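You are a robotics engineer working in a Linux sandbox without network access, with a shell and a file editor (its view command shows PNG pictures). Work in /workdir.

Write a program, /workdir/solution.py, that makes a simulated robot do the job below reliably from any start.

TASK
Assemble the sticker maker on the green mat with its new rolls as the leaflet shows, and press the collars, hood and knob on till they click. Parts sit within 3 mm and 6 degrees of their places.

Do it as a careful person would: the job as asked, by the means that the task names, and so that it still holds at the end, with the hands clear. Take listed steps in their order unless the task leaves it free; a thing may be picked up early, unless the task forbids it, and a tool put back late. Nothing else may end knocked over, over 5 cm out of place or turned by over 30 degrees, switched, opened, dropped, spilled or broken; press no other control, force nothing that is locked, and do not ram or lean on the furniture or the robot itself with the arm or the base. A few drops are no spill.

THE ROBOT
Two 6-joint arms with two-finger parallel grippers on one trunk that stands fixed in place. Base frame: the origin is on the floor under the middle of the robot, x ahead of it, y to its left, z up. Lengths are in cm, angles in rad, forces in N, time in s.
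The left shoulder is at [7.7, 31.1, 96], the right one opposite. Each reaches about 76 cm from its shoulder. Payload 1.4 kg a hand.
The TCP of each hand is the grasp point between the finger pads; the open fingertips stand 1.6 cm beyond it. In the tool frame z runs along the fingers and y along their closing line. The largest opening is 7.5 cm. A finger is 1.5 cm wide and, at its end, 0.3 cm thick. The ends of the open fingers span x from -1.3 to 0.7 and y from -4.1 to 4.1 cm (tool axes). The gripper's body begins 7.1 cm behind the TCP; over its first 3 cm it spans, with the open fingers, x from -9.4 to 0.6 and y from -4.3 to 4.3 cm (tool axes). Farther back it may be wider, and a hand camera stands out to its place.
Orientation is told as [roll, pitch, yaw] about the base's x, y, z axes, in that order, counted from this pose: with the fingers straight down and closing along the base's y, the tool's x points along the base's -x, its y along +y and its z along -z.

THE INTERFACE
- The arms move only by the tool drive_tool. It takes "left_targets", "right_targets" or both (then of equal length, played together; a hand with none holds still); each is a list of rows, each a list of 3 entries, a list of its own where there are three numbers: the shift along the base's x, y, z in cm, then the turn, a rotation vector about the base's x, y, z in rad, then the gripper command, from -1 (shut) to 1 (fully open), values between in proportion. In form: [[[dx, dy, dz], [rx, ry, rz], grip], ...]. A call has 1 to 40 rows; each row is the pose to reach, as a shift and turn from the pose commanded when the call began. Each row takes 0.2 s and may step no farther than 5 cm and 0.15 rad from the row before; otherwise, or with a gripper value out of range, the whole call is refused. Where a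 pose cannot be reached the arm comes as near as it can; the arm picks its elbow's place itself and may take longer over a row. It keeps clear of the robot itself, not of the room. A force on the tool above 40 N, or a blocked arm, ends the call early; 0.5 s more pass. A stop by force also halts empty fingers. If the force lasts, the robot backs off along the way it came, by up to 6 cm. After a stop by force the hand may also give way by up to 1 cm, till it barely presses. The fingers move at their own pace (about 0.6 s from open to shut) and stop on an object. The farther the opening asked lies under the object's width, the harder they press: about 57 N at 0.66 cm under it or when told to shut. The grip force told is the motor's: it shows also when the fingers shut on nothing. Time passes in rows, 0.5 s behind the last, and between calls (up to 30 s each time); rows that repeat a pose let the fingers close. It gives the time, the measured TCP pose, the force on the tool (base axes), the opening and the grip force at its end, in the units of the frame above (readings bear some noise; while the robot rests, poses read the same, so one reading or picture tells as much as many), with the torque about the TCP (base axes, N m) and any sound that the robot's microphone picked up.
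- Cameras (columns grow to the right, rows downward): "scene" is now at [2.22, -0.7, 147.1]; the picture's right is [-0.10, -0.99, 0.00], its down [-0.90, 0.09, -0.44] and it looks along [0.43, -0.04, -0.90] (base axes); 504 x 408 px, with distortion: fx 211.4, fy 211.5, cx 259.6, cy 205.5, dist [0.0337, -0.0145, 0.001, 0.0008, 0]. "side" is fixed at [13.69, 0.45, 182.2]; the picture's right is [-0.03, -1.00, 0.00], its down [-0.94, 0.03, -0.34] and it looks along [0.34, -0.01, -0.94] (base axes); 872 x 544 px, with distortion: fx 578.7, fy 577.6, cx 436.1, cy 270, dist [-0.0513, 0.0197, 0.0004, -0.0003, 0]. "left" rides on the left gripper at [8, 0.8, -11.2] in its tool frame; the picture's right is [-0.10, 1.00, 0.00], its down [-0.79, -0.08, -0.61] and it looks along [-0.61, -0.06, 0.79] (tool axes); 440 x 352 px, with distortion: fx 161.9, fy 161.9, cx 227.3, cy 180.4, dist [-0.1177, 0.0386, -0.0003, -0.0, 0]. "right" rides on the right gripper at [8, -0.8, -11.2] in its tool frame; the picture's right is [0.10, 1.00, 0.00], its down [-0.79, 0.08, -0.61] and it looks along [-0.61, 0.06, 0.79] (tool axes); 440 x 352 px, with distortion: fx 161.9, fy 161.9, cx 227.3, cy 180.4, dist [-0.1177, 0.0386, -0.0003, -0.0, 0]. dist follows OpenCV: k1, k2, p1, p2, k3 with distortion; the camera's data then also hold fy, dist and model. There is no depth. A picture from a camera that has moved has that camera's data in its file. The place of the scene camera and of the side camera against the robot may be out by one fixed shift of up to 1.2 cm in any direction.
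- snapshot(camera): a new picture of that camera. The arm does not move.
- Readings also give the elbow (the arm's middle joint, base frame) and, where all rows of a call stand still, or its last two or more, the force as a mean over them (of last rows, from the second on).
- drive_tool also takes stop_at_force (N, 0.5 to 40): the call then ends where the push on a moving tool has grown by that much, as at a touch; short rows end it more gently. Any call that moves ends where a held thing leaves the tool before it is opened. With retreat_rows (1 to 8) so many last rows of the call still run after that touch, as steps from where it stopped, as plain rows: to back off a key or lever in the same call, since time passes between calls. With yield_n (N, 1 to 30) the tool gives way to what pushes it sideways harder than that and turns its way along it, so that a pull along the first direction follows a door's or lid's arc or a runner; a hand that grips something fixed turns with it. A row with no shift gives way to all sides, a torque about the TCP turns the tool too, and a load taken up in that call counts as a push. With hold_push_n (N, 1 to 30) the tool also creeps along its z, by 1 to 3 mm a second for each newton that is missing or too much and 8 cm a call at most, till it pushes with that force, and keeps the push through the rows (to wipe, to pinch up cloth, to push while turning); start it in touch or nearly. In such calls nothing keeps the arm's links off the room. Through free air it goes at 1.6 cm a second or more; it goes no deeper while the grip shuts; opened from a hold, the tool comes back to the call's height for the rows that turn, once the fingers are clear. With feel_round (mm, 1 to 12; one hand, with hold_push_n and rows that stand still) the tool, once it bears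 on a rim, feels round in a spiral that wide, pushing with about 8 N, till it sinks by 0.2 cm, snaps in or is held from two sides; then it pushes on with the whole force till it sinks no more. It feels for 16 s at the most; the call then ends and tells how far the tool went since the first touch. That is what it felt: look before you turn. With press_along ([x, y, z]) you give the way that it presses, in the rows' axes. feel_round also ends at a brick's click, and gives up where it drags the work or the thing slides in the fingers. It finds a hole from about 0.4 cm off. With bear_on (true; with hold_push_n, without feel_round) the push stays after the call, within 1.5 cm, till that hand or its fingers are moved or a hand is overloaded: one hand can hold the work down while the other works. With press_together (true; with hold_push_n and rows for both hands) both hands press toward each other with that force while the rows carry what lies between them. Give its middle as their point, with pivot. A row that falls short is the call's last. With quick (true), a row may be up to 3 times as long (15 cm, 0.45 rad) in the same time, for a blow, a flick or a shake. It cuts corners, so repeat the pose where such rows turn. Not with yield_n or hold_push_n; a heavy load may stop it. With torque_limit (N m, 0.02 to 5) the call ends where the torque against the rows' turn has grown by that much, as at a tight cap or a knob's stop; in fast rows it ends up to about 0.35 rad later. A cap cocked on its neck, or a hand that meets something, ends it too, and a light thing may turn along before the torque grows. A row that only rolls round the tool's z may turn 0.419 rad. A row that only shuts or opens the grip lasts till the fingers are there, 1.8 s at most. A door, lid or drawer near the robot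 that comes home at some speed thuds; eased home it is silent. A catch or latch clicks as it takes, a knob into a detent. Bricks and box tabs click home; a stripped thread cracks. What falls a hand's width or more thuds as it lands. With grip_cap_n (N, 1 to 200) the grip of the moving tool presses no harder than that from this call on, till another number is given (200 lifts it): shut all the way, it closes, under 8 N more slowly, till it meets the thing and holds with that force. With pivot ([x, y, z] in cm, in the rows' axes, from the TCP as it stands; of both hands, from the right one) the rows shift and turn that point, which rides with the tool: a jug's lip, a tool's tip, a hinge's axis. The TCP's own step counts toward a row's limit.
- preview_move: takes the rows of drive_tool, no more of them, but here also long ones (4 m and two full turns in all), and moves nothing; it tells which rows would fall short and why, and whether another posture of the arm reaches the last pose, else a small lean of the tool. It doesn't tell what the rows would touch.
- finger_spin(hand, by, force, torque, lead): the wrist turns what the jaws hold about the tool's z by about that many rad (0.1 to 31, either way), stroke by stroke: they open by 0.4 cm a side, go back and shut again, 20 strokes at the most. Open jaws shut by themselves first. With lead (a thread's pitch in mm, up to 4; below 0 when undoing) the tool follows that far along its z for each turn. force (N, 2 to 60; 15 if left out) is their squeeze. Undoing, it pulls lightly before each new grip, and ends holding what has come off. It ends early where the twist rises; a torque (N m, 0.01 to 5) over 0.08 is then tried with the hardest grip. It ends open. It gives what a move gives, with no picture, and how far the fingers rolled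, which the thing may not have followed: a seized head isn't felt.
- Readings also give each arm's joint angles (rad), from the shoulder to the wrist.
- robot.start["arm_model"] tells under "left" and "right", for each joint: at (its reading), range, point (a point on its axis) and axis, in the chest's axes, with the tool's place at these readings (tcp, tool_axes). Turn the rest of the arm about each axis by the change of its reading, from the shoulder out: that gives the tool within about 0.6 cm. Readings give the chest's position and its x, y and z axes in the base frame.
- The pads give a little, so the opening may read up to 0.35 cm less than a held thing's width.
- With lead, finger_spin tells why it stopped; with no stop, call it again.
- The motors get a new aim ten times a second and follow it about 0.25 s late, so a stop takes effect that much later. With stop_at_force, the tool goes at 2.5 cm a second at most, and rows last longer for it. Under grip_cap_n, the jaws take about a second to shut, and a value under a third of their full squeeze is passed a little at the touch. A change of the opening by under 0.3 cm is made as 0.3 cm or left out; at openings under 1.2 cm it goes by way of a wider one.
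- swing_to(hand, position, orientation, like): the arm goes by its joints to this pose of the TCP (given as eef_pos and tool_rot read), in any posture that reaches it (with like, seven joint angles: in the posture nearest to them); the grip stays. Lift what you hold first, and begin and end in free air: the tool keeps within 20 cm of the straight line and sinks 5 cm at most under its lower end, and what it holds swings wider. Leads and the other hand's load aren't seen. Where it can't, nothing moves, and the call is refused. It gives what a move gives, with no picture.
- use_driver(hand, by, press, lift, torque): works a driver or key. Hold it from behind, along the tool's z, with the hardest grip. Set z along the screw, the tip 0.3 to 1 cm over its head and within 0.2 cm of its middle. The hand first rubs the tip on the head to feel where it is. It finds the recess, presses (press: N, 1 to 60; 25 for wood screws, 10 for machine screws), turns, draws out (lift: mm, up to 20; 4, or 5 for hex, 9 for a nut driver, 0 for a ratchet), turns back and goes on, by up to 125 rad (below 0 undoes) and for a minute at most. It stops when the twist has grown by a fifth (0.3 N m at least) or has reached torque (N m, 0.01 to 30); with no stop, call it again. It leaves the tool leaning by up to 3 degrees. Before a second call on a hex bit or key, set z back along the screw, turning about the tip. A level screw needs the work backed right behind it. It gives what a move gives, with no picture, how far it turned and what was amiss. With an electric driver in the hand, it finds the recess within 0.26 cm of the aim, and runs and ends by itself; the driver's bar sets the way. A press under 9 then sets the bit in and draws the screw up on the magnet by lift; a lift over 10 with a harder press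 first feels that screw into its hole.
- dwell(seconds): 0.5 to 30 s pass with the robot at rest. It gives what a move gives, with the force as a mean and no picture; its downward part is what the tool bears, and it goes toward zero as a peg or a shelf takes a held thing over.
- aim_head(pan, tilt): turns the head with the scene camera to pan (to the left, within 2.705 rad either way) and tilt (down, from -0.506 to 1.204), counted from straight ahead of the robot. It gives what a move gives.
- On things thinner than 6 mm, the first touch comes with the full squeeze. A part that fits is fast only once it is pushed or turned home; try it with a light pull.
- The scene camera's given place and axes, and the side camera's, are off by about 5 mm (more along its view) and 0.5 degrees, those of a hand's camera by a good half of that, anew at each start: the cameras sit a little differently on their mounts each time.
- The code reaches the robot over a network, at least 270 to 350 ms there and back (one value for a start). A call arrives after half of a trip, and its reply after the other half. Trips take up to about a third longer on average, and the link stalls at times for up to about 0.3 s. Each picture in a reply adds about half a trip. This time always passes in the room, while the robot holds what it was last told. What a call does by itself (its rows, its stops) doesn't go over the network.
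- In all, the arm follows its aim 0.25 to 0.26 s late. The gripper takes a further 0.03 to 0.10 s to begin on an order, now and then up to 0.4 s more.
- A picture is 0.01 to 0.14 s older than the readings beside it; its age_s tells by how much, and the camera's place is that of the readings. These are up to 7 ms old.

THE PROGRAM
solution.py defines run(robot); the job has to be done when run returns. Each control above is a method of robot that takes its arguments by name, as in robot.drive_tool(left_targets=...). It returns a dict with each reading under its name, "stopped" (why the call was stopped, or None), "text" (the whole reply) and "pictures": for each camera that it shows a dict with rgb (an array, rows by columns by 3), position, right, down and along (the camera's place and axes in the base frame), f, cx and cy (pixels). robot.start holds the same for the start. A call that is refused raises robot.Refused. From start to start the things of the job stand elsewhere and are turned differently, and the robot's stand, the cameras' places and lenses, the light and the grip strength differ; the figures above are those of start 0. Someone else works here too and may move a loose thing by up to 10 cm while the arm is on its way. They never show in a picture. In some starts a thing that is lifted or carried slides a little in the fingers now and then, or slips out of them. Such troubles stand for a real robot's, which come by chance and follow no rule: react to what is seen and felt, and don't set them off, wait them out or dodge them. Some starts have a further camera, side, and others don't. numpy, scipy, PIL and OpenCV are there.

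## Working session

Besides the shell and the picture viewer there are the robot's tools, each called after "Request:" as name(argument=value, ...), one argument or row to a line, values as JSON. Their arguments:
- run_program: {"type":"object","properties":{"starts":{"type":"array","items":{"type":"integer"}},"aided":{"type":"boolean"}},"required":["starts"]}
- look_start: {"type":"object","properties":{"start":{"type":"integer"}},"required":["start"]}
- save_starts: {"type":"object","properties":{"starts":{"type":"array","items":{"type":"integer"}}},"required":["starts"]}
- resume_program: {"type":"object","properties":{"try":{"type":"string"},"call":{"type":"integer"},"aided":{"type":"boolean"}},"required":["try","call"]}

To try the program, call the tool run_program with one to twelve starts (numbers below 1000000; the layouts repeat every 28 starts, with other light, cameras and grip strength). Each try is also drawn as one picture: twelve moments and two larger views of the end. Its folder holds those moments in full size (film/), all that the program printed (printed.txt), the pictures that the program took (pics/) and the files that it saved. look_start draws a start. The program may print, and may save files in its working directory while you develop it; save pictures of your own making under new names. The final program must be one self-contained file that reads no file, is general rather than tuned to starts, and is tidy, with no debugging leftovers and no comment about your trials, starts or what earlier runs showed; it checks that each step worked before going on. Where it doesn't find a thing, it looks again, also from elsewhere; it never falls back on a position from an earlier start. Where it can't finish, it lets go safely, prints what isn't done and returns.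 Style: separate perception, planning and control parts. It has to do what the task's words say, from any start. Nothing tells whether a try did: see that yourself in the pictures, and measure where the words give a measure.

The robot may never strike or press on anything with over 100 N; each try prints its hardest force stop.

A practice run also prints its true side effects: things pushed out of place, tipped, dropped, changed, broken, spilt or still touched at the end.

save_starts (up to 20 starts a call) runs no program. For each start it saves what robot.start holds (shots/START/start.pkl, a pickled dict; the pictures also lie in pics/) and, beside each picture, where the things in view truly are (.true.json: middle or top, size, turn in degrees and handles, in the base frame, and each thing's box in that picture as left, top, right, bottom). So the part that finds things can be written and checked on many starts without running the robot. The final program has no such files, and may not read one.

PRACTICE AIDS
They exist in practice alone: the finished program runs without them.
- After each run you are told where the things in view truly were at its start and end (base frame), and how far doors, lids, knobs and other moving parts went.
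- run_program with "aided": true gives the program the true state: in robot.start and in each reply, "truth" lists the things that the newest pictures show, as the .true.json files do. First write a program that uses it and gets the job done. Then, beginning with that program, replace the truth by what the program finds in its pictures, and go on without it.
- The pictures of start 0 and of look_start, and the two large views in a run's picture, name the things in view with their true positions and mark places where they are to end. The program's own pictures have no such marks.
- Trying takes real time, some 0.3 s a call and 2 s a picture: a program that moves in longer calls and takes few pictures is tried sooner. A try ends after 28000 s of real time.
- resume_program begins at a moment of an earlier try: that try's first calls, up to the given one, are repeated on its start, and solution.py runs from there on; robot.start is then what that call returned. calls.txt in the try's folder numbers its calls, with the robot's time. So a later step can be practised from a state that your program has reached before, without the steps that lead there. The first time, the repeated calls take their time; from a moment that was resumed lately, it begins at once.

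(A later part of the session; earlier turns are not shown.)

```bash
cd /workdir/src; cat 70_skills.py | head -c 29000
```

```text
# =============================================================================================
# Control: looking, picking, setting down and fitting
# =============================================================================================

# Viewpoints of the left hand as target x, y and yaw; the right hand's are mirrored.
SURVEYS = ([(-7, 27, 0), (9, 27, 0), (0, 32, 1.2), (0, 14, -1.2), (10, 6, -.4), (-8, 4, -.4), (-2, -2, -1.5)],
           [(-15, 36, .8), (2, 40, .3), (17, 34, .2), (18, 16, -.2), (17, 0, -.5), (2, 12, 0), (-15, 14, -1.2),
            (-15, -2, -1.2)])
PARKED = np.array([24., 47., 98.])
PRESS_FORCES = (7, 13, 19, 25, 31)
# Where a part is aimed in turn until it goes on: off along the pads, off across them, and turned.
AIMS = [(0, 0, 0)] + [way * np.array(aim) for aim in ((.13, 0, 0), (0, .13, 0), (.26, 0, 0), (0, 0, .1), (.12, .16, 0),
                                                      (.12, -.16, 0), (.36, 0, 0)) for way in (1, -1)]


class Load:
    """A held part, with its pose in the tool's frame and the fingers' opening on it."""

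    def __init__(self, part, frame, hold, width):
        self.part, self.frame, self.width = part, frame, width
        self.origin, self.planned = part.frame, hold
        self.tries = self.misses = 0  # at fitting it, and at pressing it onto its pin
        self.clicks = np.inf  # those heard before the last try
        self.slid = False

    @property
    def hold(self):
        return self.planned._replace(frame=inverse(self.frame))

    @property
    def patience(self):
        """How often it is tried before it is gripped anew. The guide is hard to set down."""
        return 2 if self.part.kind == 'guide' or not self.slid else 1

    def aim(self, seat):
        """The pose beside the seat that the part is to be tried at next."""
        along, across, turn = AIMS[max(self.misses - 1, 0) % len(AIMS)]
        closing = unit((seat @ self.hold.frame)[:3, 1] * [1, 1, 0])
        turn *= self.part.kind == 'guide'
        return shifted(seat @ pose(about(2, turn)), along * np.cross(closing, UP) + across * closing)

    def trust_seat(self, tool, seat):
        """Corrects the held pose by the fact that the part has gone onto its pin."""
        held = tool @ self.frame
        turn = about(2, wrapped(yaw_of(seat) - yaw_of(held)) * (self.part.kind == 'guide'))
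        self.frame = inverse(tool) @ pose(turn @ held[:3, :3], np.r_[seat[:2, 3], held[2, 3]])


def between_pads(kind, held, hold):
    """The held pose with a small part's axis squared to the pads and centred between them."""
    if kind in LARGE:
        return held
    gripped = UP * apply(hold.frame, .8 * UP)[2]
    square = [0, 1, 0] if abs(hold.frame[2, 1]) > .5 else [1, 0, 1]
    turn = turn_onto(held[:3, 2], unit(held[:3, 2] * square)) @ held[:3, :3]
    return pose(turn, apply(held, gripped) * [1, 0, 1] - turn @ gripped)


class Worker:
    """Works with one hand at a time, while the other waits at its side of the table."""

    def __init__(self, robot):
        self.robot, self.scene = robot, Scene()
        self.arms = [Arm(robot, name) for name in SIDES]
        self.arm = None

    @property
    def load(self):
        return self.arm.load if self.arm else None

    # ---- Moving about ----

    def balls(self):
        opening = max(self.arm.width, (self.arm.grip + 1) * FULL_OPENING / 2)
        balls = gripper_balls(round(opening, 1), self.arm.side)
        return np.r_[balls, part_balls(self.load.part.kind, self.load.frame)] if self.load else balls

    def travel(self, goal):
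        """Goes to a pose over the top of things, by a higher way if one falls short; tells if it got there."""
        lowest = 4. if self.load else 11.
        return any(self.arm.swing(safe_route(self.arm, goal, self.balls(), self.scene.hazards(), lowest + more))
                   for more in (0, 4, 8))

    def go_above(self, tool, least):
        if not self.travel(raised(tool, self.balls(), self.scene.obstacles(), least)):
            self.arm.shunned.append(tool)
            raise Mishap('the %s hand does not get where it should' % self.arm.name)

    def rise(self, by):
        self.arm.move(shifted(self.arm.pose, by * UP), 2.)

    def park(self):
        if self.arm:
            self.travel(self.arm.model.from_base @ pose(tool_turn(0), PARKED * [1, self.arm.side, 1]))
            self.arm = None

    def use(self, arm):
        if arm is not self.arm:
            self.park()
            self.arm = arm

    def use_loaded(self):
        """Turns to the hand that holds a part; tells whether one does."""
        for arm in self.arms:
            if arm.load:
                self.use(arm)
        return self.load is not None

    # ---- Looking ----

    def picture(self):
        held = [(self.load.part.shape, self.arm.pose @ self.load.frame)] if self.load else []
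        return self.arm.look(self.scene.things() + held)

    def look(self):
        """Takes a picture, and checks the held part and the loose ones against it."""
        view = self.picture()
        if self.load:
            self.check_load(view)
            view.blocked |= silhouette(view, [(opaque(self.load.part.shape), self.tool_in(view) @ self.load.frame)])
        if view.on_grid:
            self.scene.add(view)
        return view

    def tool_in(self, view):
        return view.frame @ inverse(self.arm.mount)

    def check_grip(self):
        if self.load and self.arm.width < self.load.width - min(.4, .6 * self.load.width):
            part, self.arm.load = self.load.part, None
            self.scene.lose(part, self.arm.pose[:3, 3])
            raise Mishap('the %s slipped out of the fingers' % part.kind)

    def check_load(self, view):
        """Follows the held part if it has slid in the fingers."""
        self.check_grip()
        slide = slide_in_hand(self.load.part.kind, self.load.frame, view, self.arm.mount, self.scene.things())
        if slide.any():
            print('The %s has slid in the fingers.' % self.load.part.kind)
            self.load.frame = shifted(self.load.frame, slide)
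        self.load.slid |= slide.any() or self.arm.width < self.load.width - .06
        self.note('inhand', slide, self.load, view)

    def note(self, *facts):
        pass

    def look_at(self, target, yaw, far):
        tool = viewpoint(self.arm, np.asarray(target, float), yaw, far, self.balls(), self.scene.hazards())
        return self.look() if tool is not None and self.travel(tool) else None

    def survey(self, arm, targets):
        self.use(arm)
        arm.aim_opening(FULL_OPENING)
        views = [self.look_at([x, y * arm.side, 0], yaw * arm.side, 26) for x, y, yaw in targets]
        return [view for view in views if view]

    def look_around(self, arm, point, far):
        """Pictures of a place from three directions."""
        self.use(arm)
        if not self.load:
            arm.aim_opening(FULL_OPENING)
        bearing = np.arctan2(*(point - arm.shoulder)[1::-1])
        for turn in (-.7, 0, .7):
            self.look_at(np.r_[point[:2], 1.], bearing + turn, far)

    def nearest_first(self, point):
        """The arms in the order in which they are handy for a look at a point."""
        return sorted(self.arms, key=lambda arm: reach_to(point, [arm]) - (arm is self.arm) * (40 if self.load else 4))

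    def find(self, part):
        """Looks for a lost part where it last was, and then all over the table with the free hands."""
        part.searches += 1
        looks = [partial(self.survey, arm, targets) for targets in SURVEYS[::-1] for arm in self.arms if not arm.load]
        spot = part.last_seen
        if spot is not None:
            looks[:0] = [partial(self.look_around, arm, spot, 26) for arm in self.nearest_first(spot)]
        for look in looks:
            look()
            if self.scene.find(part):
                part.searches = 0
                return True
        return False

    def inspect(self, part):
        """A closer look at a part that leans or lies, if it has not had one there; tells whether it took it."""
        if is_upright(part.frame) or part.inspected == part.valid_from:
            return False
        part.inspected = part.valid_from
        middle = apply(part.frame, middle_of(part.kind))
        self.look_around(self.nearest_first(middle)[0], middle, 17)
        if not self.scene.find(part) and part.frame is not None:
            self.scene.lose(part)
        return True

    def refit(self, part, view):
        """Brings a resting part's pose up to date from a close picture; tells how far that moved it."""
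        if part.lost:
            raise Mishap('the %s has been moved' % part.kind)
        views, before, is_base = self.scene.views_of(part, view), part.frame, part is self.scene.base
        shape, others, faint = self.scene.outline(part), self.scene.beside(part), self.scene.faint(part)
        least = (.27 if faint else .38 * contrast(part.kind, before)) * (1 if view.on_grid else .7)
        fit = followed(shape, before, views, others, least + .07)
        self.note('refit', part, twist_between(before, fit.frame), fit, view)
        if fit.count < (100 if is_base else 6):
            raise Mishap('the %s is not to be seen from here' % part.kind)
        if fit.support < least and not (is_base and faint and stands_out(shape, fit, views, others)):
            self.scene.lose(part)
            raise Mishap('the %s is not where it was' % part.kind)
        if not is_base or fit.count > 200:
            part.frame = fit.frame
        if self.scene.correct_way_up(part):
            raise Mishap('the %s stands the other way up' % part.kind)
        return length(part.frame[:3, 3] - before[:3, 3])

    # ---- Handling ----

    def approach(self, part, grip, height, within, tries):
        """Settles by a height over a grip, which is given in the part's frame; tells what is left."""
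        tool = part.frame @ grip
        if clearance(tool, self.balls(), self.scene.obstacles(part)) < -.15:
            raise Mishap('there is no room to take the %s as it lies' % part.kind)
        off = self.arm.settle(shifted(tool, height * UP), within, tries)
        if tries and off > .6:
            raise Mishap('the hand does not get to the %s' % part.kind)
        return off

    def pick(self, part, leg):
        arm, hold = leg.arm, leg.hold
        self.use(arm)
        spin = inverse(part.frame) @ leg.take
        grip = spin @ hold.frame
        arm.aim_opening(hold.opening)
        self.go_above(leg.take @ hold.frame, 3.5)
        if self.refit(part, self.look()) > 1:
            raise Mishap('the %s has shifted' % part.kind)
        arm.move(shifted(part.frame @ grip, 2.5 * UP), 2.)
        self.refit(part, self.look())
        self.approach(part, grip, 1.2, .15, 2)
        self.approach(part, grip, 0, .12, 3)
        for _ in range(3):
            self.refit(part, self.look())
            seen, left = (self.approach(part, grip, 0, .15, tries) for tries in (0, 2))
            if max(seen, left) < .25:
                break
        self.note('grasp', twist_between(arm.pose, part.frame @ grip))
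        if left > .3:
            raise Mishap('the hand does not get to the %s' % part.kind)
        if part.kind == 'guide' and not is_upright(part.frame):
            arm.steer(part.frame @ grip, .3)
        arm.set_opening(0)
        if not max(hold.width - .55, .03) < arm.width < hold.width + .3:
            self.scene.lose(part)
            raise Mishap('the fingers did not shut on the %s' % part.kind)
        view = self.picture()
        views = self.scene.views_of(part, view)
        rest = refined(self.scene.outline(part), part.frame, views, self.scene.beside(part)).frame
        held = between_pads(part.kind, inverse(self.tool_in(view)) @ rest @ spin, hold)
        self.note('held', twist_between(inverse(hold.frame), held), twist_between(inverse(self.tool_in(view)) @ rest @ spin, held), arm.width)
        arm.load = Load(part, held, hold, arm.width)
        part.frame, part.held = None, True
        self.rise(2.5)
        self.look()

    def tool_for(self, frame, height=0.):
        """The tool's pose that has the held part by this height above a pose."""
        return shifted(frame, height * UP) @ inverse(self.load.frame)

    def let_go(self, load):
        self.arm.load = None
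        self.arm.set_opening(load.hold.opening)
        self.rise(5.)

    def put_down(self, frame):
        part, arm = self.load.part, self.arm
        self.go_above(self.tool_for(frame), 1.5)
        self.look()
        arm.settle(self.tool_for(frame, .7), .15, 3)
        self.look()
        arm.settle(self.tool_for(frame, .35), .15, 2)
        arm.move(self.tool_for(frame, -.15), .2)
        rest = arm.pose @ self.load.frame
        axis = UP * np.sign(frame[2, 2]) if abs(frame[2, 2]) > .5 else unit(rest[:3, 2] * [1, 1, 0])
        turn = turn_onto(rest[:3, 2], axis) @ rest[:3, :3] if part.kind in ROUND else frame[:3, :3]
        spot = apply(rest, middle_of(part.kind) * (tilt_of(frame) > 1))[:2]
        self.scene.set_down(part, rested(part.kind, turn[None], spot[None], [])[0])
        self.let_go(self.load)
        self.refit(part, self.look())

    def offset_from(self, frame):
        """How far the held part lies beside a pose, and how high above it."""
        offset = (self.arm.pose @ self.load.frame)[:3, 3] - frame[:3, 3]
        return length(offset[:2]), offset[2]

    def sink_to(self, frame, height):
        self.arm.steer(self.tool_for(frame), max(self.offset_from(frame)[1] - height, 0))

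    def has_clicked(self):
        return self.arm.clicks > self.load.clicks

    def press(self, forces, deepest=np.inf):
        """Pushes down ever harder, until the held part clicks or has sunk that deep, and eases off."""
        arm, lead, start = self.arm, np.zeros(6), self.arm.pose @ self.load.frame
        for goal in [arm.lead_for(force, start[:3, 3]) for force in forces]:
            lead = goal * arm.lean(goal - lead)
            self.note('press', arm.clicks, round(self.offset_from(start)[1], 2))
            if self.has_clicked() or self.offset_from(start)[1] < -deepest:
                break
        arm.lean(-lead)

    def feel_on(self, step, seat):
        """Sets the held part on the tip of its pin, again and again till it sinks; tells whether it has.

        The joints have play, so only a picture at the touch tells where the part is.
        """
        base, load, pressed = self.scene.base, self.load, False
        for looks_left in range(8, -1, -1):
            self.refit(base, self.look())
            beside, height = self.offset_from(base.frame @ seat)
            self.note('touch', twist_between(base.frame @ seat, self.arm.pose @ load.frame))
            if height < step.entry - .25 or not looks_left:
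                break
            aim = load.aim(base.frame @ seat)
            askew = abs(twist_between(aim, self.arm.pose @ load.frame)[5]) > .035 and step.kind == 'guide'
            pressed = self.offset_from(aim)[0] < .2 and height < step.entry + .35 and not (pressed or askew)
            if pressed:
                self.press((1.5, 2.7, 4), .35)
                load.misses += 1
            else:
                self.note('peck', load.misses)
                self.arm.peck(self.tool_for(aim), np.clip(height - step.entry - .12, 0, .3), step.kind not in LARGE)
            if step.clicks and self.has_clicked():
                return True
        sunk = height < step.entry - .25 and beside < (.5 if load.misses > 2 else .35)
        if sunk and load.misses > 2:
            load.trust_seat(self.arm.pose, base.frame @ seat)
        return sunk

    def thread(self, step, seat):
        """Gets the held part's bore over its pin; the seat is given in the base's frame."""
        base = self.scene.base
        for _ in range(self.load.patience + 1):
            if self.arm.settle(self.tool_for(base.frame @ seat, step.clear + 1.1), .15, 3) > .7:
                raise Mishap('the hand does not get to the place of the %s' % step.kind)
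            self.refit(base, self.look())
            for height in (step.clear + .65, step.clear + .25, step.entry - .4):
                self.sink_to(base.frame @ seat, height)
            if self.feel_on(step, seat):
                return
            self.rise(1.5 + step.clear - step.entry)
        raise Mishap('the %s does not go onto its place' % step.kind)

    def lower_onto(self, step, seat):
        for height in np.linspace(self.offset_from(seat)[1], 0, int(step.entry / 1.3) + 2)[1:]:
            self.sink_to(seat, height)
        self.note('lowered', twist_between(seat, self.arm.pose @ self.load.frame))

    def leave_on(self, step, load):
        load.part.frame, load.part.seat, load.part.held = None, step.seat, False
        self.let_go(load)

    def click_home(self, step, seat):
        """Presses a threaded part until its click is heard; tells whether it was."""
        for _ in range(3):
            if not self.has_clicked():
                self.lower_onto(step, seat)
            if not self.has_clicked():
                self.press(PRESS_FORCES)
            self.note('pressed', twist_between(seat, self.arm.pose @ self.load.frame))
            if self.has_clicked():
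                return True
            self.look()
        return False

    def slide_home(self, step, seat):
        """Takes a threaded part down and lets go; tells whether it is seen to sit."""
        arm, load = self.arm, self.load
        for force in (3, 7, 11):
            self.lower_onto(step, seat)
            if self.offset_from(seat)[1] > .15:
                self.press([force])
            self.note('pressed', twist_between(seat, self.arm.pose @ self.load.frame))
            self.leave_on(step, load)
            gap = self.gap_under(load.part, self.look())
            if gap < .25:
                return True
            arm.settle(shifted(seat, gap * UP) @ inverse(load.frame), .12, 4)
            arm.set_opening(0)
            arm.load, load.part.seat, load.part.held = load, None, True
            self.check_grip()
        return False

    def fit(self, step, seat):
        """Puts the held part on its seat, which is given in the base's frame.

        A part that has clicked is left there, whatever else has gone amiss.
        """
        base, load = self.scene.base, self.load
        self.go_above(self.tool_for(base.frame @ seat), step.clear + 1.5)
        if self.refit(base, self.look()) > 1:
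            raise Mishap('the base has shifted')
        load.tries, load.clicks = load.tries + 1, self.arm.clicks
        try:
            self.thread(step, seat)
            if not (self.click_home if step.clicks else self.slide_home)(step, base.frame @ seat):
                raise Mishap('the %s does not go home' % step.kind)
        finally:
            if step.clicks and self.arm.clicks > load.clicks:
                self.leave_on(step, load)
        if step.kind == 'guide':
            self.check_guide(load.part)

    def check_guide(self, guide):
        """The guide may lean in its slot, which does not show from every side."""
        seat, frame = guide.seat, self.scene.frame_of(guide)
        self.scene.lose(guide)
        self.look_around(self.arm, frame[:3, 3], 20)
        fit = refined(guide.shape, frame, self.scene.views[guide.valid_from:], self.scene.things())
        self.note('guide', round(fit.support, 2), round(fit.count))
        if fit.support < .42 and self.scene.find(guide) and tilt_of(guide.frame) > .15:
            raise Mishap('the guide leans in its slot')
        guide.frame, guide.seat = None, seat

    def gap_under(self, part, view):
        """How high a part is seen to stand above its seat."""
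        seat, others = self.scene.frame_of(part), without_hood(self.scene.things(part))
        doubt = [.07, .07, .3, .02, .02, .02]
        fits = [fit_edges(part.shape, shifted(seat, gap * UP), [view], doubt, others, (4, 3, 2, 1.5, 1.5))
                for gap in (0, .6, 1.2, 1.8, 2.4, 3.)]
        fit = max(fits, key=lambda fit: fit.support + .1 * (fit is fits[0]))
        self.note('seated', part, twist_between(seat, fit.frame), fit, view, [round(f.support, 2) for f in fits])
        if fit.support < .25:
            self.scene.lose(part)
            raise Mishap('the %s does not sit in its place' % part.kind)
        return fit.frame[2, 3] - seat[2, 3]

    def set_aside(self):
        """Puts the held part down on a free spot of the mat, at worst just as it hangs in the fingers.

        While the base is lost, only the spot that the part came from is known to be free.
        """
        part, here = self.load.part, self.arm.pose @ self.load.frame
        if self.scene.base.lost:
            return self.put_down(self.load.origin)
        frames, costs = relay_poses(self.scene, part, here[:3, 3], False)
        choices = [lookalikes(part.kind, frame) for frame in [self.load.origin, *frames]]
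        costs = np.repeat([3., *costs], [len(choice) for choice in choices])
        frame = plan_held(self.scene, part, np.concatenate(choices), self.arm, self.load.hold, costs)
        if frame is None:
            turns = about(2, np.radians([0, -30, 30])) @ here[:3, :3]
            things = self.scene.things() + self.scene.furniture
            frames, costs = free_poses(part.kind, turns, things, 20, 4., here[:3, 3])
            frame = plan_held(self.scene, part, frames, self.arm, self.load.hold, costs) if len(frames) else None
        self.put_down(self.load.origin if frame is None else frame)

    def recover(self):
        """Gets the hand clear after a mishap, with the part still in it if it has not slipped out."""
        if self.arm is None:
            return
        self.arm.shunned.append(self.arm.pose)
        for attempt in range(4):
            try:
                self.check_grip()
                if self.load and attempt > 1:
                    self.scene.lose(self.load.part, self.arm.pose[:3, 3])
                    self.arm.load = None
                if not self.load and self.arm.grip < -.99:
                    self.arm.set_opening(max(self.arm.width, 1.) + 2 * FINGER_GAP)
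                least = 5. if self.load and self.load.tries else 1.
                self.arm.move(raised(self.arm.pose, self.balls(), self.scene.obstacles(), least), 2.)
                return
            except Mishap as mishap:
                print('Note: %s.' % mishap)


# =============================================================================================
# Control: the job
# =============================================================================================

class Assembler(Worker):

    def find_table(self):
        """Parks the hands, finds the mat and surveys what lies on and around it."""
        for arm in self.arms:
            arm.swing([pose(tool_turn(0), PARKED * [1, arm.side, 1])])
        for aim in (None, (0, 1.1), (.3, 1.), (-.3, 1.)):
            if aim:
                self.robot.aim_head(pan=aim[0], tilt=aim[1])
            mat, greenness = find_mat(View(self.robot.snapshot(camera='scene')['pictures']['scene']))
            if greenness > .3:
                break
        else:
            raise Impasse('the green mat is not to be seen')
        self.scene = Scene()
        self.scene.furniture.append(([TRUNK], inverse(mat)))
        for arm in self.arms:
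            arm.model = ArmModel(arm.side, mat)
        for arm in self.arms:
            views = self.survey(arm, SURVEYS[0])
            arm.mount = fit_mount(arm.told_mount, views, arm.width)[0]
        leaflet = find_leaflet(self.scene.views)
        self.scene.furniture += [leaflet] if leaflet else []
        for part in self.scene.parts:
            self.scene.find(part)
        return True

    def find_lost(self, needed):
        """Looks for the lost parts. The job can go on without those that it does not need yet."""
        for part in self.scene.parts:
            if part.lost and not part.searches and not self.use_loaded():
                self.find(part)
        for kind in ('base', needed):
            parts = [part for part in self.scene.parts if part.kind == kind and part.seat is None]
            while all(part.lost for part in parts) and not self.find(parts[0]):
                if self.use_loaded():
                    self.set_aside()
                elif parts[0].searches > 2:
                    raise Impasse('the %s is not to be found' % kind)

    def seat_base(self):
        """Moves the bare base if it is badly placed."""
        self.find_lost('base')
        if self.use_loaded():
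            self.set_aside()
            return False
        goals, costs = base_goals(self.scene, self.arms)
        leg = plan_leg(self.scene, self.scene.base, goals, self.arms, costs) if len(goals) else None
        if leg:
            self.note('leg', self.scene.base, leg)
            self.pick(self.scene.base, leg)
            self.put_down(leg.put)
        return True

    def make_ready(self, step):
        """One carry that helps to stand a round part up or to fetch a far one; tells whether none is needed.

        The way to a far part is open only while the base is bare.
        """
        self.find_lost('base')
        if self.use_loaded():
            self.set_aside()
            return False
        for part in self.scene.loose(step.kind):
            if part.kind not in ROUND or is_upright(part.frame):
                leg = plan_nearer(self.scene, part, self.arms)
            elif self.inspect(part):
                return False
            else:
                leg = plan_leg(self.scene, part, self.scene.goals(step), self.arms)
            if leg:
                self.pick(part, leg)
                self.put_down(leg.put)
                return False
        return True

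    def make_room(self, part):
        """Carries off a neighbour of a part that cannot be taken as things lie."""
        for neighbour in neighbours(self.scene, part):
            leg = plan_away(self.scene, neighbour, part, self.arms)
            if leg:
                self.note('leg', neighbour, leg)
                self.pick(neighbour, leg)
                return self.put_down(leg.put)
        raise Impasse('there is no way to take the %s to its place' % part.kind)

    def advance(self, step):
        """One carry toward a step; tells whether that has done it."""
        scene = self.scene
        if scene.fitted(step):
            return True
        self.find_lost(step.kind)
        if self.use_loaded():
            put = plan_held(scene, self.load.part, scene.goals(step), self.arm, self.load.hold)
            if put is None or self.load.tries >= self.load.patience:
                self.set_aside()
                return False
        else:
            if any(self.inspect(part) for part in scene.loose(step.kind)):
                return False
            legs = [(plan_leg(scene, part, scene.goals(step), self.arms), part) for part in scene.loose(step.kind)]
            if not any(leg for leg, _ in legs):
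                self.make_room(legs[0][1])
                return False
            leg, part = min([pair for pair in legs if pair[0]], key=lambda pair: pair[0].cost)
            self.note('leg', part, leg)
            seat = inverse(scene.base.frame) @ leg.put
            self.pick(part, leg)
            if not leg.last:
                self.put_down(leg.put)
                return False
            if scene.base.lost:
                raise Mishap('the base has been moved')
            put = scene.base.frame @ seat
        self.fit(step, inverse(scene.base.frame) @ put)
        return True

    def persist(self, action, *arguments):
        """Repeats an action until it is done, getting over mishaps."""
        for _ in range(20):
            try:
                if action(*arguments):
                    return
            except (Mishap, np.linalg.LinAlgError) as mishap:
                print('Note: %s.' % mishap)
                self.recover()
        raise Impasse('too much went amiss')

    def assemble(self):
        """Lays the work out, over again as one move may open the way for another, and then takes the steps."""
        self.persist(self.find_table)
        for _ in range(3):
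            self.persist(self.seat_base)
            for step in STEPS:
                self.persist(self.make_ready, step)
        for step in STEPS:
            self.persist(self.advance, step)

    def withdraw(self):
        """Sets down what the hand may still hold, and takes the hand clear."""
        if self.use_loaded():
            self.set_aside()
        self.park()
        return True


def run(robot):
    assembler = Assembler(robot)
    for stage in (assembler.assemble, lambda: assembler.persist(assembler.withdraw)):
        try:
            stage()
        except Impasse as impasse:
            print('Cannot go on: %s.' % impasse)
    undone = [step.kind for step in STEPS if not assembler.scene.
```

```bash
cd /workdir/src; tail -n 12 70_skills.py; cat 40_finding.py
```

```text
        return True


def run(robot):
    assembler = Assembler(robot)
    for stage in (assembler.assemble, lambda: assembler.persist(assembler.withdraw)):
        try:
            stage()
        except Impasse as impasse:
            print('Cannot go on: %s.' % impasse)
    undone = [step.kind for step in STEPS if not assembler.scene.fitted(step)]
    print('Not fitted: %s.' % ', '.join(undone) if undone else 'The sticker maker is assembled.')


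# =============================================================================================
# Perception: finding the parts
# =============================================================================================

# Colours as hue range (degrees) and least saturation, once the mat has given the white balance.
HUES = {'mat': (180, 230, .2), 'wood': (280, 330, .2), 'pink': (0, 30, .3), 'purple': (38, 70, .35),
        'blue': (110, 165, .17), 'green': (215, 245, .5), 'yellow': (265, 290, .6), 'orange': (291, 315, .6)}
LABELS = {name: k + 1 for k, name in enumerate([*HUES, 'white', 'grey'])}
GREY_AGAINST_MAT = np.array([.33, .17])
PAINT = {'base': [('pink', SHAPES['base'][:1])],
         'hood': [('pink', [HOOD_BAR]), ('grey', [HOOD_SHELL])],
         'adhesive roll': [('orange', SHAPES['adhesive roll'])],
         'backing roll': [('blue', SHAPES['backing roll'])],
         'spool': [('green', SHAPES['spool'])],
         'knob': [('purple', SHAPES['knob'])],
         'guide': [('yellow', [SHAPES['guide'][0]._replace(low=HOLDER.high)])],
         'collar': [('white', SHAPES['collar'])],
         'roller': [('grey', SHAPES['roller'])]}
# Heights over the ground at which a part's colour is looked for, and the blob's radius there.
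SLICES = {'base': ([1.], 7.), 'hood': ([6.3], 1.2), 'adhesive roll': ([2.], 2.5),
          'backing roll': ([2.], 2.5), 'spool': ([2.1], 1.6), 'knob': ([1.], 1.6),
          'guide': ([2.6, .2], 1.), 'collar': ([.6], 1.2), 'roller': ([1.], 1.1)}
ROUND = ('roller', 'spool', 'adhesive roll', 'backing roll', 'collar', 'knob')
ENDS_ALIKE = ('roller', 'adhesive roll', 'backing roll', 'collar', 'guide')
LARGE = ('base', 'hood')
SEARCH_AREA = ((-20., 24.), (-50., 50.))


def middle_of(kind):
    return UP * max(solid.high for solid in SHAPES[kind]) / 2


def about_middle(kind, turns):
    return pose(turns, middle_of(kind) - turns @ middle_of(kind))


def turned_over(kind, frame):
    return frame @ about_middle(kind, about(1, np.pi))


def lookalikes(kind, frame):
    """The poses of a part that cannot be told from this one."""
    turns = about(2, np.radians(np.arange(0, 360, 10))) if kind in ROUND else np.eye(3)[None]
    if kind == 'guide':
        turns = about(2, [0, np.pi])
    return frame @ about_middle(kind, turns)


def colour_labels(view, mat_colour):
    light = np.log(cv2.GaussianBlur(view.rgb, (0, 0), .6) + np.float32(10)) - np.log(mat_colour + 10)
    red, blue = np.moveaxis(light[..., [0, 2]] - light[..., 1:2] - GREY_AGAINST_MAT, -1, 0)
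    hue, saturation = np.degrees(np.arctan2(blue, red)) % 360, np.hypot(red, blue)
    labels = np.zeros(hue.shape, np.uint8)
    labels[(saturation < .17) & (light.mean(2) > .45)] = LABELS['white']
    labels[(saturation < .17) & (light.mean(2) < .35)] = LABELS['grey']
    for name, (low, high, least) in HUES.items():
        labels[(hue > low) & (hue < high) & (saturation > least)] = LABELS[name]
    return labels


def silhouette(view, things):
    """Mask of the pixels that the things, given as (shape, pose), may cover."""
    mask = np.zeros(view.blocked.shape, np.uint8)
    for shape, frame in things:
        for solid in shape:
            points = apply(frame, volume_points([solid], 2., -.25))
            local = apply(inverse(view.frame), points)
            points = points[local[:, 2] > .45 * length(local)]
            if len(points) > 2:
                cv2.fillConvexPoly(mask, cv2.convexHull(np.round(view.project(points)).astype(np.int32)), 1)
    return mask > 0


def colour_votes(sights, colour, points):
    """How much the points are seen in the colour, and how much they are seen at all.

    A sight is a view with a mask of the pixels that tell nothing. With no colour given, any but
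    the ground's will do.
    """
    hits, seen = np.zeros((2,) + points.shape[:-1])
    for view, unknown in sights:
        offset, uv = points - view.eye, view.project(points)
        far = length(offset)
        shown = view.shows(uv, 1) & (offset @ view.frame[:3, 2] > .45 * far) & (offset[..., 2] < -.2 * far)
        columns, rows = np.moveaxis(np.where(shown[..., None], uv + .5, 0).astype(int), -1, 0)
        weight = (shown & ~unknown[rows, columns]) * np.minimum((25 / far) ** 2, 1)
        label = view.labels[rows, columns]
        bare = (label == LABELS['mat']) | (label == LABELS['wood'])
        hit = label == LABELS[colour] if colour else ~bare
        seen += weight * np.where(hit | bare, 1, .3)
        hits += weight * hit
    return hits, seen


def colour_match(paint, frames, sights):
    """The share of a part that is seen in the colours of its paint, for a stack of poses."""
    shares = []
    for colour, solids in paint:
        size = max(2 * max(solid[2:-2]) for solid in solids)
        local = volume_points(solids, max(.8, size / 11), .15)
        hits, seen = colour_votes(sights, colour, apply(frames, local))
        shares.append(hits.sum(1) / (seen.sum(1) + .05 * len(local)))
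    return np.mean(shares, 0)


def ground_height(points, things):
    """Height of the table, the mat or a large flat part under each point."""
    height = np.where((abs(points[..., :2]) <= MAT_HALF).all(-1), 0, -MAT_THICKNESS)
    for shape, frame in things:
        slab = shape[0]
        if isinstance(slab, Box) and slab.half_y > 5:
            local = (points[..., :2] - frame[:2, 3]) @ frame[:2, :2]
            height = np.where((abs(local) <= slab[2:4]).all(-1), frame[2, 3] + slab.high, height)
    return height


def rested(kind, turns, spots, things):
    """Poses in which the part, turned so and with its middle over the spots, touches the ground."""
    local = volume_points(SHAPES[kind][:3], 3. if kind in LARGE else .6) - middle_of(kind)
    points = apply(pose(turns, np.c_[spots, np.zeros(len(spots))]), local)
    height = (ground_height(points, things) - points[..., 2]).max(1)
    return pose(turns, np.c_[spots, height] - turns @ middle_of(kind))


def resting_turns(kind, spot, slots):
    """The ways in which a part may rest at a spot: upright, lying, or leaning in a slot or on the mat's edge."""
    half_turn = about(2, np.radians(np.arange(0, 180, 15)))
    if kind in LARGE:
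        return [np.r_[half_turn, about(2, np.pi) @ half_turn]]
    lying = half_turn @ about(0, np.pi / 2)
    if kind == 'guide':
        return [half_turn, lying] + [slot[:3, :3] @ about(1, np.radians(leans)) for slot in slots
                                     if length(slot[:2, 3] - spot) < 2.5
                                     for leans in ((20, 35, 50), (-20, -35, -50), (65, 90, 115))]
    families = [np.eye(3)[None], lying] + [about(2, np.pi) @ lying] * (kind not in ENDS_ALIKE)
    for axis in (0, 1):
        if abs(abs(spot[axis]) - MAT_HALF[axis]) < 3.5:
            hinge = np.cross(UP, np.eye(3)[axis] * np.sign(spot[axis]))
            families += [rotation(np.outer(np.radians(leans), hinge)) for leans in ((12, 18, 24), (31, 38, 46))]
    return families


def likely_spots(kind, sights, things, count):
    """Places where the views agree on a blob of the part's colour and size."""
    cell, (heights, radius) = .4, SLICES[kind]
    grid = np.stack(np.meshgrid(*(np.arange(*span, cell) for span in SEARCH_AREA), [0.], indexing='ij'), -1)[:, :, 0]
    ground, score = ground_height(grid, things), 0
    for height in heights:
        hits, seen = colour_votes(sights, PAINT[kind][0][0], grid + UP * (ground + height)[..., None])
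        share = hits / (seen + .1)
        inner, outer = (cv2.GaussianBlur(share, (0, 0), k * radius / cell) for k in (.5, 1.5))
        score = np.maximum(score, inner - outer)
    reach = 2 * int(1.2 * radius / cell) + 1
    peaks = (score == cv2.dilate(score, np.ones((reach, reach), np.uint8))) & (score > max(.06, .35 * score.max()))
    return grid[peaks][np.argsort(-score[peaks])[:count], :2]


def closest_sights(sights, point, count=6):
    def nearness(sight):
        view, unknown = sight
        uv = view.project(point)
        shown = view.shows(uv) and not unknown[int(uv[1]), int(uv[0])]
        return (.1 + shown) * max(unit(point - view.eye) @ view.frame[:3, 2] - .45, 0) ** .3 / length(point - view.eye)
    return sorted(sights, key=nearness, reverse=True)[:count]


def varied_views(first, others, point, count=4):
    """A view, and close ones of the others that show a point from unlike directions."""
    def novelty(view):
        return min(length(unit(view.eye - point) - unit(v.eye - point)) for v in views) / length(view.eye - point)

    views, close = [first], [view for view, _ in closest_sights([(v, v.blocked) for v in others], point, 9)]
    while len(views) < min(count, len(close) + 1):
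        views.append(max(close, key=novelty))
    return views


def colour_pose(kind, paint, turns, spot, sights, things):
    """The pose near a spot, turned in about one of these ways, that fills the part's colour best."""
    spots = np.tile(spot, (len(turns), 1))
    moves = np.mgrid[-1:2, -1:2, -1:2].reshape(3, -1).T[np.argsort(np.arange(27) != 13)]
    for step, keep in [(2., 8), (1.3, 6)] * (kind in LARGE) + [(.8, 4), (.7, 3), (.5, 2), (.3, 2), (.2, 1), (.1, 1)]:
        tried_turns = (about(2, moves[:, 2] * min(step, .8) * .15) @ turns[:, None]).reshape(-1, 3, 3)
        tried_spots = (spots[:, None] + moves[:, :2] * step).reshape(-1, 2)
        frames = rested(kind, tried_turns, tried_spots, things)
        match = colour_match(paint, frames, sights).reshape(len(turns), -1)
        kept = np.argsort(-match.max(1))[:keep]
        best = kept * len(moves) + match.argmax(1)[kept]
        turns, spots = tried_turns[best], tried_spots[best]
    return frames[best[0]], match.max()


def is_upright(frame):
    return tilt_of(frame) < .05


def without_hood(things):
    """The things that hide what is behind them."""
    return [(shape, frame) for shape, frame in things if shape is not SHAPES['hood']]


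def contrast(kind, frame):
    """How plain a part's edges are. A lying roller shows nothing but grey against the green of the mat."""
    return .8 if kind == 'roller' and not is_upright(frame) else 1.


def refined(shape, frame, views, things, reaches=(3, 2, 1.5, 1.5), free=False):
    """Fits a resting part to the edges. Its tilt changes only if it leans or is set free, and the views are sure."""
    tilts = (abs(np.sin(2 * tilt_of(frame))) > .06 or free) and all(view.on_grid for view in views)
    doubt = np.array([.5, .5, .2, .15, .15, .3] if tilts else [1, 1, .002, .0005, .0005, .3])
    fit = fit_edges(shape, frame, views, doubt, without_hood(things), reaches, .4 if shape[0][2] > 5 else .25)
    if isinstance(shape[0], Cylinder):
        turn = turn_onto(frame[:3, 2], fit.frame[:3, 2]) @ frame[:3, :3]
        return fit._replace(frame=pose(turn, fit.frame[:3, 3]))
    return fit


def followed(shape, frame, views, things, enough):
    """Fits a part where it was, and also some way off in case it has been nudged."""
    near, wide = (refined(shape, frame, views, things, reaches) for reaches in ((2, 1.5, 1.5), (5, 4, 3, 2, 1.5, 1.5)))
    fit = wide if wide.support > near.support + .03 else near
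    if fit.support > enough:
        return fit
    starts = [*shifted(frame, .5 * about(2, np.radians(np.arange(0, 360, 60)))[:, :, 0]),
              *pose(about(2, [-.1, .1]) @ frame[:3, :3], frame[:3, 3])]
    nudged = max((refined(shape, start, views, things) for start in starts), key=lambda fit: fit.support)
    return nudged if nudged.support > fit.support + .06 else fit


def stands_out(shape, fit, views, things):
    """Whether a weak fit is still far better than those that chance gives beside it."""
    asides = 1.1 * about(2, yaw_of(fit.frame) + np.radians([20, 110, 200, 290]))[:, :, 0]
    chance = np.median([refined(shape, frame, views, things, (1.5, 1.5)).support
                        for frame in shifted(fit.frame, asides)])
    return fit.support > max(1.55 * chance, .2)


def sights_for(kind, views, things):
    """The views, each with the pixels that other things cover. The base's plate hides nothing."""
    if kind != 'hood':
        things = [(SPINDLES + SPINDLE_STUBS if shape is SHAPES['base'] else shape, frame) for shape, frame in things]
    return [(view, silhouette(view, things)) for view in views]


def find_part(kind, shape, views, things, furniture, slots):
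    """The likeliest pose of a part of this kind beside the known things, and a score up to 1."""
    sights, wide = sights_for(kind, views, things), (5, 4, 3, 2, 1.5, 1.5)
    paint = PAINT[kind] + [(None, shape)] * 3 * (kind == 'base' and len(shape) > len(SHAPES[kind]))
    all_over = [(paint[0][0], SHAPES[kind])]
    best_score, best_frame = 0., None
    for spot in likely_spots(kind, sights, things, 4):
        near = closest_sights(sights, np.r_[spot, 1.])
        close_views = [view for view, _ in near]

        def score_of(fit):
            return fit.support * (1 + 2 * colour_match(paint, fit.frame[None], near)[0]) / 3 * min(fit.count / 15, 1)

        guesses = [colour_pose(kind, paint if is_upright(turns[0]) else all_over, turns, spot, near, things)
                   for turns in resting_turns(kind, spot, slots)]
        frames = [frame for frame, match in guesses if match > .3]
        if kind in LARGE:
            frames += [frame @ flat_pose(0, 0, yaw=np.pi) for frame in frames]
        if kind == 'guide':
            frames += [frame @ about_middle(kind, about(1, np.pi / 2)) for frame in frames if abs(frame[2, 1]) > .9]
        fits = [refined(shape, frame, close_views, things, wide) for frame in frames]
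        if not fits:
            continue
        fit = max(fits, key=lambda fit: score_of(fit) + .04 * is_upright(fit.frame))
        freed = refined(shape, fit.frame, close_views, things, wide, free=True)
        if score_of(freed) > score_of(fit) + .1:
            fit = freed
        middle = apply(fit.frame, middle_of(kind))
        if score_of(fit) > best_score and middle[0] > SEARCH_AREA[0][0] and distance(middle, furniture) > .6:
            best_score, best_frame = score_of(fit), fit.frame
    return best_frame, best_score


def right_way_round(kind, frame, former):
    """Tells the ends of a lying part apart, where they look alike.

    Its top points as it did in its former pose, or else away from the mat that it has toppled off.
    """
    middle = apply(frame, middle_of(kind))[:2]
    way = former[:2, 2] + .3 * unit(middle - np.clip(middle, 3 - MAT_HALF, MAT_HALF - 3))
    if kind in (*ENDS_ALIKE, 'knob') and tilt_of(frame) > 1 and frame[:2, 2] @ way < 0:
        return turned_over(kind, frame)
    return frame


def bore_darkness(frame, views):
    """By how much the middle of the standing knob's upper face is darker than the rest, or None if it is not seen."""
    face = apply(frame, middle_of('knob') * (1 + np.sign(frame[2, 2])))
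    circle = about(2, np.radians(np.arange(0, 360, 30)))[:, :, 0] @ frame[:3, :3].T
    points = face + np.r_[.95 * circle, .17 * circle[::2], [np.zeros(3)]]
    total = weights = 0.
    for view in views:
        uv, ray = view.project(points), view.eye - face
        if unit(ray)[2] < .5 or unit(ray) @ view.frame[:3, 2] > -.55 or not view.shows(uv).all():
            continue
        colours = sample(view.rgb, uv)
        if (colours[:, 2] > colours[:, 1]).all():
            light, weight = np.log(colours.sum(1) + 30), unit(ray)[2] / length(ray) ** 2
            total += weight * (np.percentile(light[:len(circle)], 15) - light[len(circle):].min())
            weights += weight
    return total / weights if weights else None


def find_leaflet(views):
    """The leaflet as a slab that leans back from its white foot behind the mat, or None."""
    xs, ys = np.arange(MAT_HALF[0] + 2, 34, .5), np.arange(-60, 60, .5)
    grid = np.stack(np.meshgrid(xs, ys, [-MAT_THICKNESS], indexing='ij'), -1)[:, :, 0]
    hits, seen = colour_votes([(view, view.blocked) for view in views], 'white', grid)
    paper = cv2.morphologyEx((hits > .4 * seen + .02).astype(np.uint8), cv2.MORPH_OPEN, np.ones((3, 9), np.uint8))
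    if paper.sum() < 100:
        return None
    front = np.argmax(paper.any(1))
    span = ys[paper[front:front + 8].any(0)]
    sheet = Box(1., 0, 1., max(np.ptp(span) / 2, 21.), -1., 30.)
    return [sheet], pose(about(1, .38), (xs[front] - .5, (span[0] + span[-1]) / 2, -MAT_THICKNESS))


def slide_in_hand(kind, held, view, mount, others):
    """The shift, in the tool's frame, by which a held part is seen to have slid down between the pads."""
    from_world = mount @ inverse(view.frame)
    view = copy(view)
    view.frame = mount
    others = [(shape, from_world @ frame) for shape, frame in without_hood(others)]
    farthest = np.clip(1.6 * middle_of(kind)[2], 1.5, 3)
    shifts = np.outer(np.arange(0, farthest, .1), unit(from_world[:3, 2] * [-1, 0, -1]))
    fits = [fit_edges(SHAPES[kind], shifted(held, shift), [view], [.03, .02, .03, .003, .01, .003], others,
                      (1.5, 1.5), .5 if kind in LARGE else .2) for shift in shifts]
    support = np.array([fit.support * min(fit.count / max(.6 * fits[0].count, 25), 1) for fit in fits])
    return shifts[np.argmax(support)] * (support.max() > max(fits[0].support + .17, .42))


# ---- What is known of the table ----

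KIT = ['base', 'hood', 'guide', 'adhesive roll', 'backing roll', 'spool', 'knob', 'collar', 'collar',
       'roller', 'roller']
GROUND = [([Box(0, 0, 200., 200., -20., -MAT_THICKNESS), Box(0, 0, *MAT_HALF, -20., 0)], np.eye(4))]
ANYWHERE = [([Box(2., 0, 22., 50., -1., 8.3)], np.eye(4))]  # the room in which a lost part may be


class Part:
    """A part of the kit. It lies at frame, or sits on the base at seat, or is held or lost."""

    def __init__(self, kind):
        self.kind, self.shape = kind, SHAPES[kind]
        self.frame = self.seat = self.last_seen = None
        self.former, self.held = np.eye(4), False
        self.valid_from, self.inspected, self.searches = 0, None, 0

    @property
    def lost(self):
        return self.frame is None and self.seat is None and not self.held


class Scene:
    """The parts, the furniture and the views that they are known from."""

    def __init__(self):
        self.parts = [Part(kind) for kind in KIT]
        self.base, self.hood = self.parts[:2]
        self.furniture, self.views, self.holder = [], [], None

    def frame_of(self, part):
        if part.seat is None or self.base.frame is None:
            return part.frame
        return self.base.frame @ part.seat

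    def fitted(self, step):
        return any(part.seat is step.seat for part in self.parts)

    def loose(self, kind):
        return [part for part in self.parts if part.kind == kind and part.frame is not None]

    def goals(self, step):
        return lookalikes(step.kind, self.base.frame @ step.seat)

    def things(self, *without):
        frames = [(part, self.frame_of(part)) for part in self.parts if part not in without]
        return [(part.shape, frame) for part, frame in frames if frame is not None]

    def beside(self, part):
        """The things other than a part and what belongs to its outline."""
        things = self.things(part, *[p for p in self.parts if part is self.base and p.seat is not None])
        if part.kind == 'guide' and self.holder is not None and HOLDER not in self.outline(part):
            things.append(([HOLDER], self.holder))
        return things

    def slots(self):
        """The poses of the slots that the guide may stand in."""
        in_base = None if self.base.frame is None else self.base.frame @ flat_pose(SLOT.x, SLOT.y, PLATE_TOP)
        return [slot for slot in (self.holder, in_base) if slot is not None]

    def obstacles(self, *without):
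        return self.things(*without) + self.furniture + GROUND

    def hazards(self):
        """What a travelling hand has to keep clear of."""
        return self.obstacles() + ANYWHERE * any(part.lost for part in self.parts)

    def outline(self, part):
        """A part's shape; the guide's with its holder, the base's with the parts that sit on it."""
        solids = list(part.shape)
        if part.kind == 'guide' and part.frame is not None and self.holder is not None:
            solids += [HOLDER] * bool(length(twist_between(self.holder, part.frame)) < .7)
        for fitted in self.parts:
            if part is self.base and fitted.seat is not None:
                x, y, z = fitted.seat[:3, 3]
                shape = [s._replace(low=s.high) if s is HOOD_SHELL else s for s in fitted.shape]
                solids += [s._replace(x=s.x + x, y=s.y + y, low=s.low + z, high=s.high + z) for s in shape]
        return solids

    def views_of(self, part, view):
        """The newest view, with older ones from other sides where one view cannot tell the part's pose."""
        if not view.on_grid or is_upright(part.frame) and self.outline(part) != SHAPES['guide']:
            return [view]
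        return varied_views(view, [v for v in self.views[part.valid_from:] if v is not view], part.frame[:3, 3])

    def faint(self, part):
        """Whether most edges of a part are those of the clear hood, or are seen through it."""
        return part is self.hood or part is self.base and (self.hood.held or self.hood.seat is not None)

    def lose(self, part, point=None):
        """Forgets where a part is, and that the views so far could tell."""
        part.last_seen = apply(self.frame_of(part), middle_of(part.kind)) if point is None else point
        self.set_down(part, None)

    def set_down(self, part, frame):
        part.frame, part.seat, part.held, part.valid_from = frame, None, False, len(self.views)
        part.former = part.former if frame is None else frame

    def add(self, view):
        """Takes in a view, and loses the parts that it should show and does not."""
        missing = [part for part in self.parts if part.frame is not None and self.denies(view, part)]
        for part in missing:
            print('The %s is no longer where it was.' % part.kind)
            self.lose(part)
        self.views.append(view)

    def denies(self, view, part):
        colour, solids = PAINT[part.kind][0]
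        points = apply(part.frame, volume_points(solids, 2. if part.kind == 'base' else .8, .3))
        if length(points.mean(0) - view.eye) > 36 or view.shows(view.project(points)).mean() < .5:
            return False
        sights = sights_for(part.kind, [view], self.things(part))
        (hits, seen), (mat, _), (wood, _) = (colour_votes(sights, name, points) for name in (colour, 'mat', 'wood'))
        against = seen - hits if part.kind == 'hood' else mat + wood
        return (seen > 0).mean() > .5 and against.sum() > (.3 if part.kind == 'base' else .75) * seen.sum()

    def correct_way_up(self, part):
        """Turns the standing knob's pose over if its bore shows at the wrong end; tells whether it did."""
        if part.kind != 'knob' or abs(part.frame[2, 2]) < .85:
            return False
        darkness = bore_darkness(part.frame, self.views[part.valid_from:][-16:])
        wrong = darkness is not None and (darkness > .2) == (part.frame[2, 2] > 0)
        if wrong:
            part.frame = part.former = turned_over(part.kind, part.frame)
        return wrong

    def find(self, part):
        """Looks for a part in the views that are still valid for it."""
        views = self.views[part.valid_from:][-16:]
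        if not views:
            return False
        frame, score = find_part(part.kind, self.outline(part), views, self.beside(part), self.furniture, self.slots())
        if frame is None:
            return False
        least = .27 if self.faint(part) and not self.hood.held else .42 * contrast(part.kind, frame)
        if score < least * (.8 if part.searches > 1 or not part.lost else 1):
            return False
        part.frame = part.former = right_way_round(part.kind, frame, part.former)
        self.correct_way_up(part)
        if part.kind == 'guide' and self.holder is None and is_upright(frame) and frame[2, 3] < PLATE_TOP / 2:
            self.holder = frame
            self.furniture.append(([HOLDER], frame))
        return True
```

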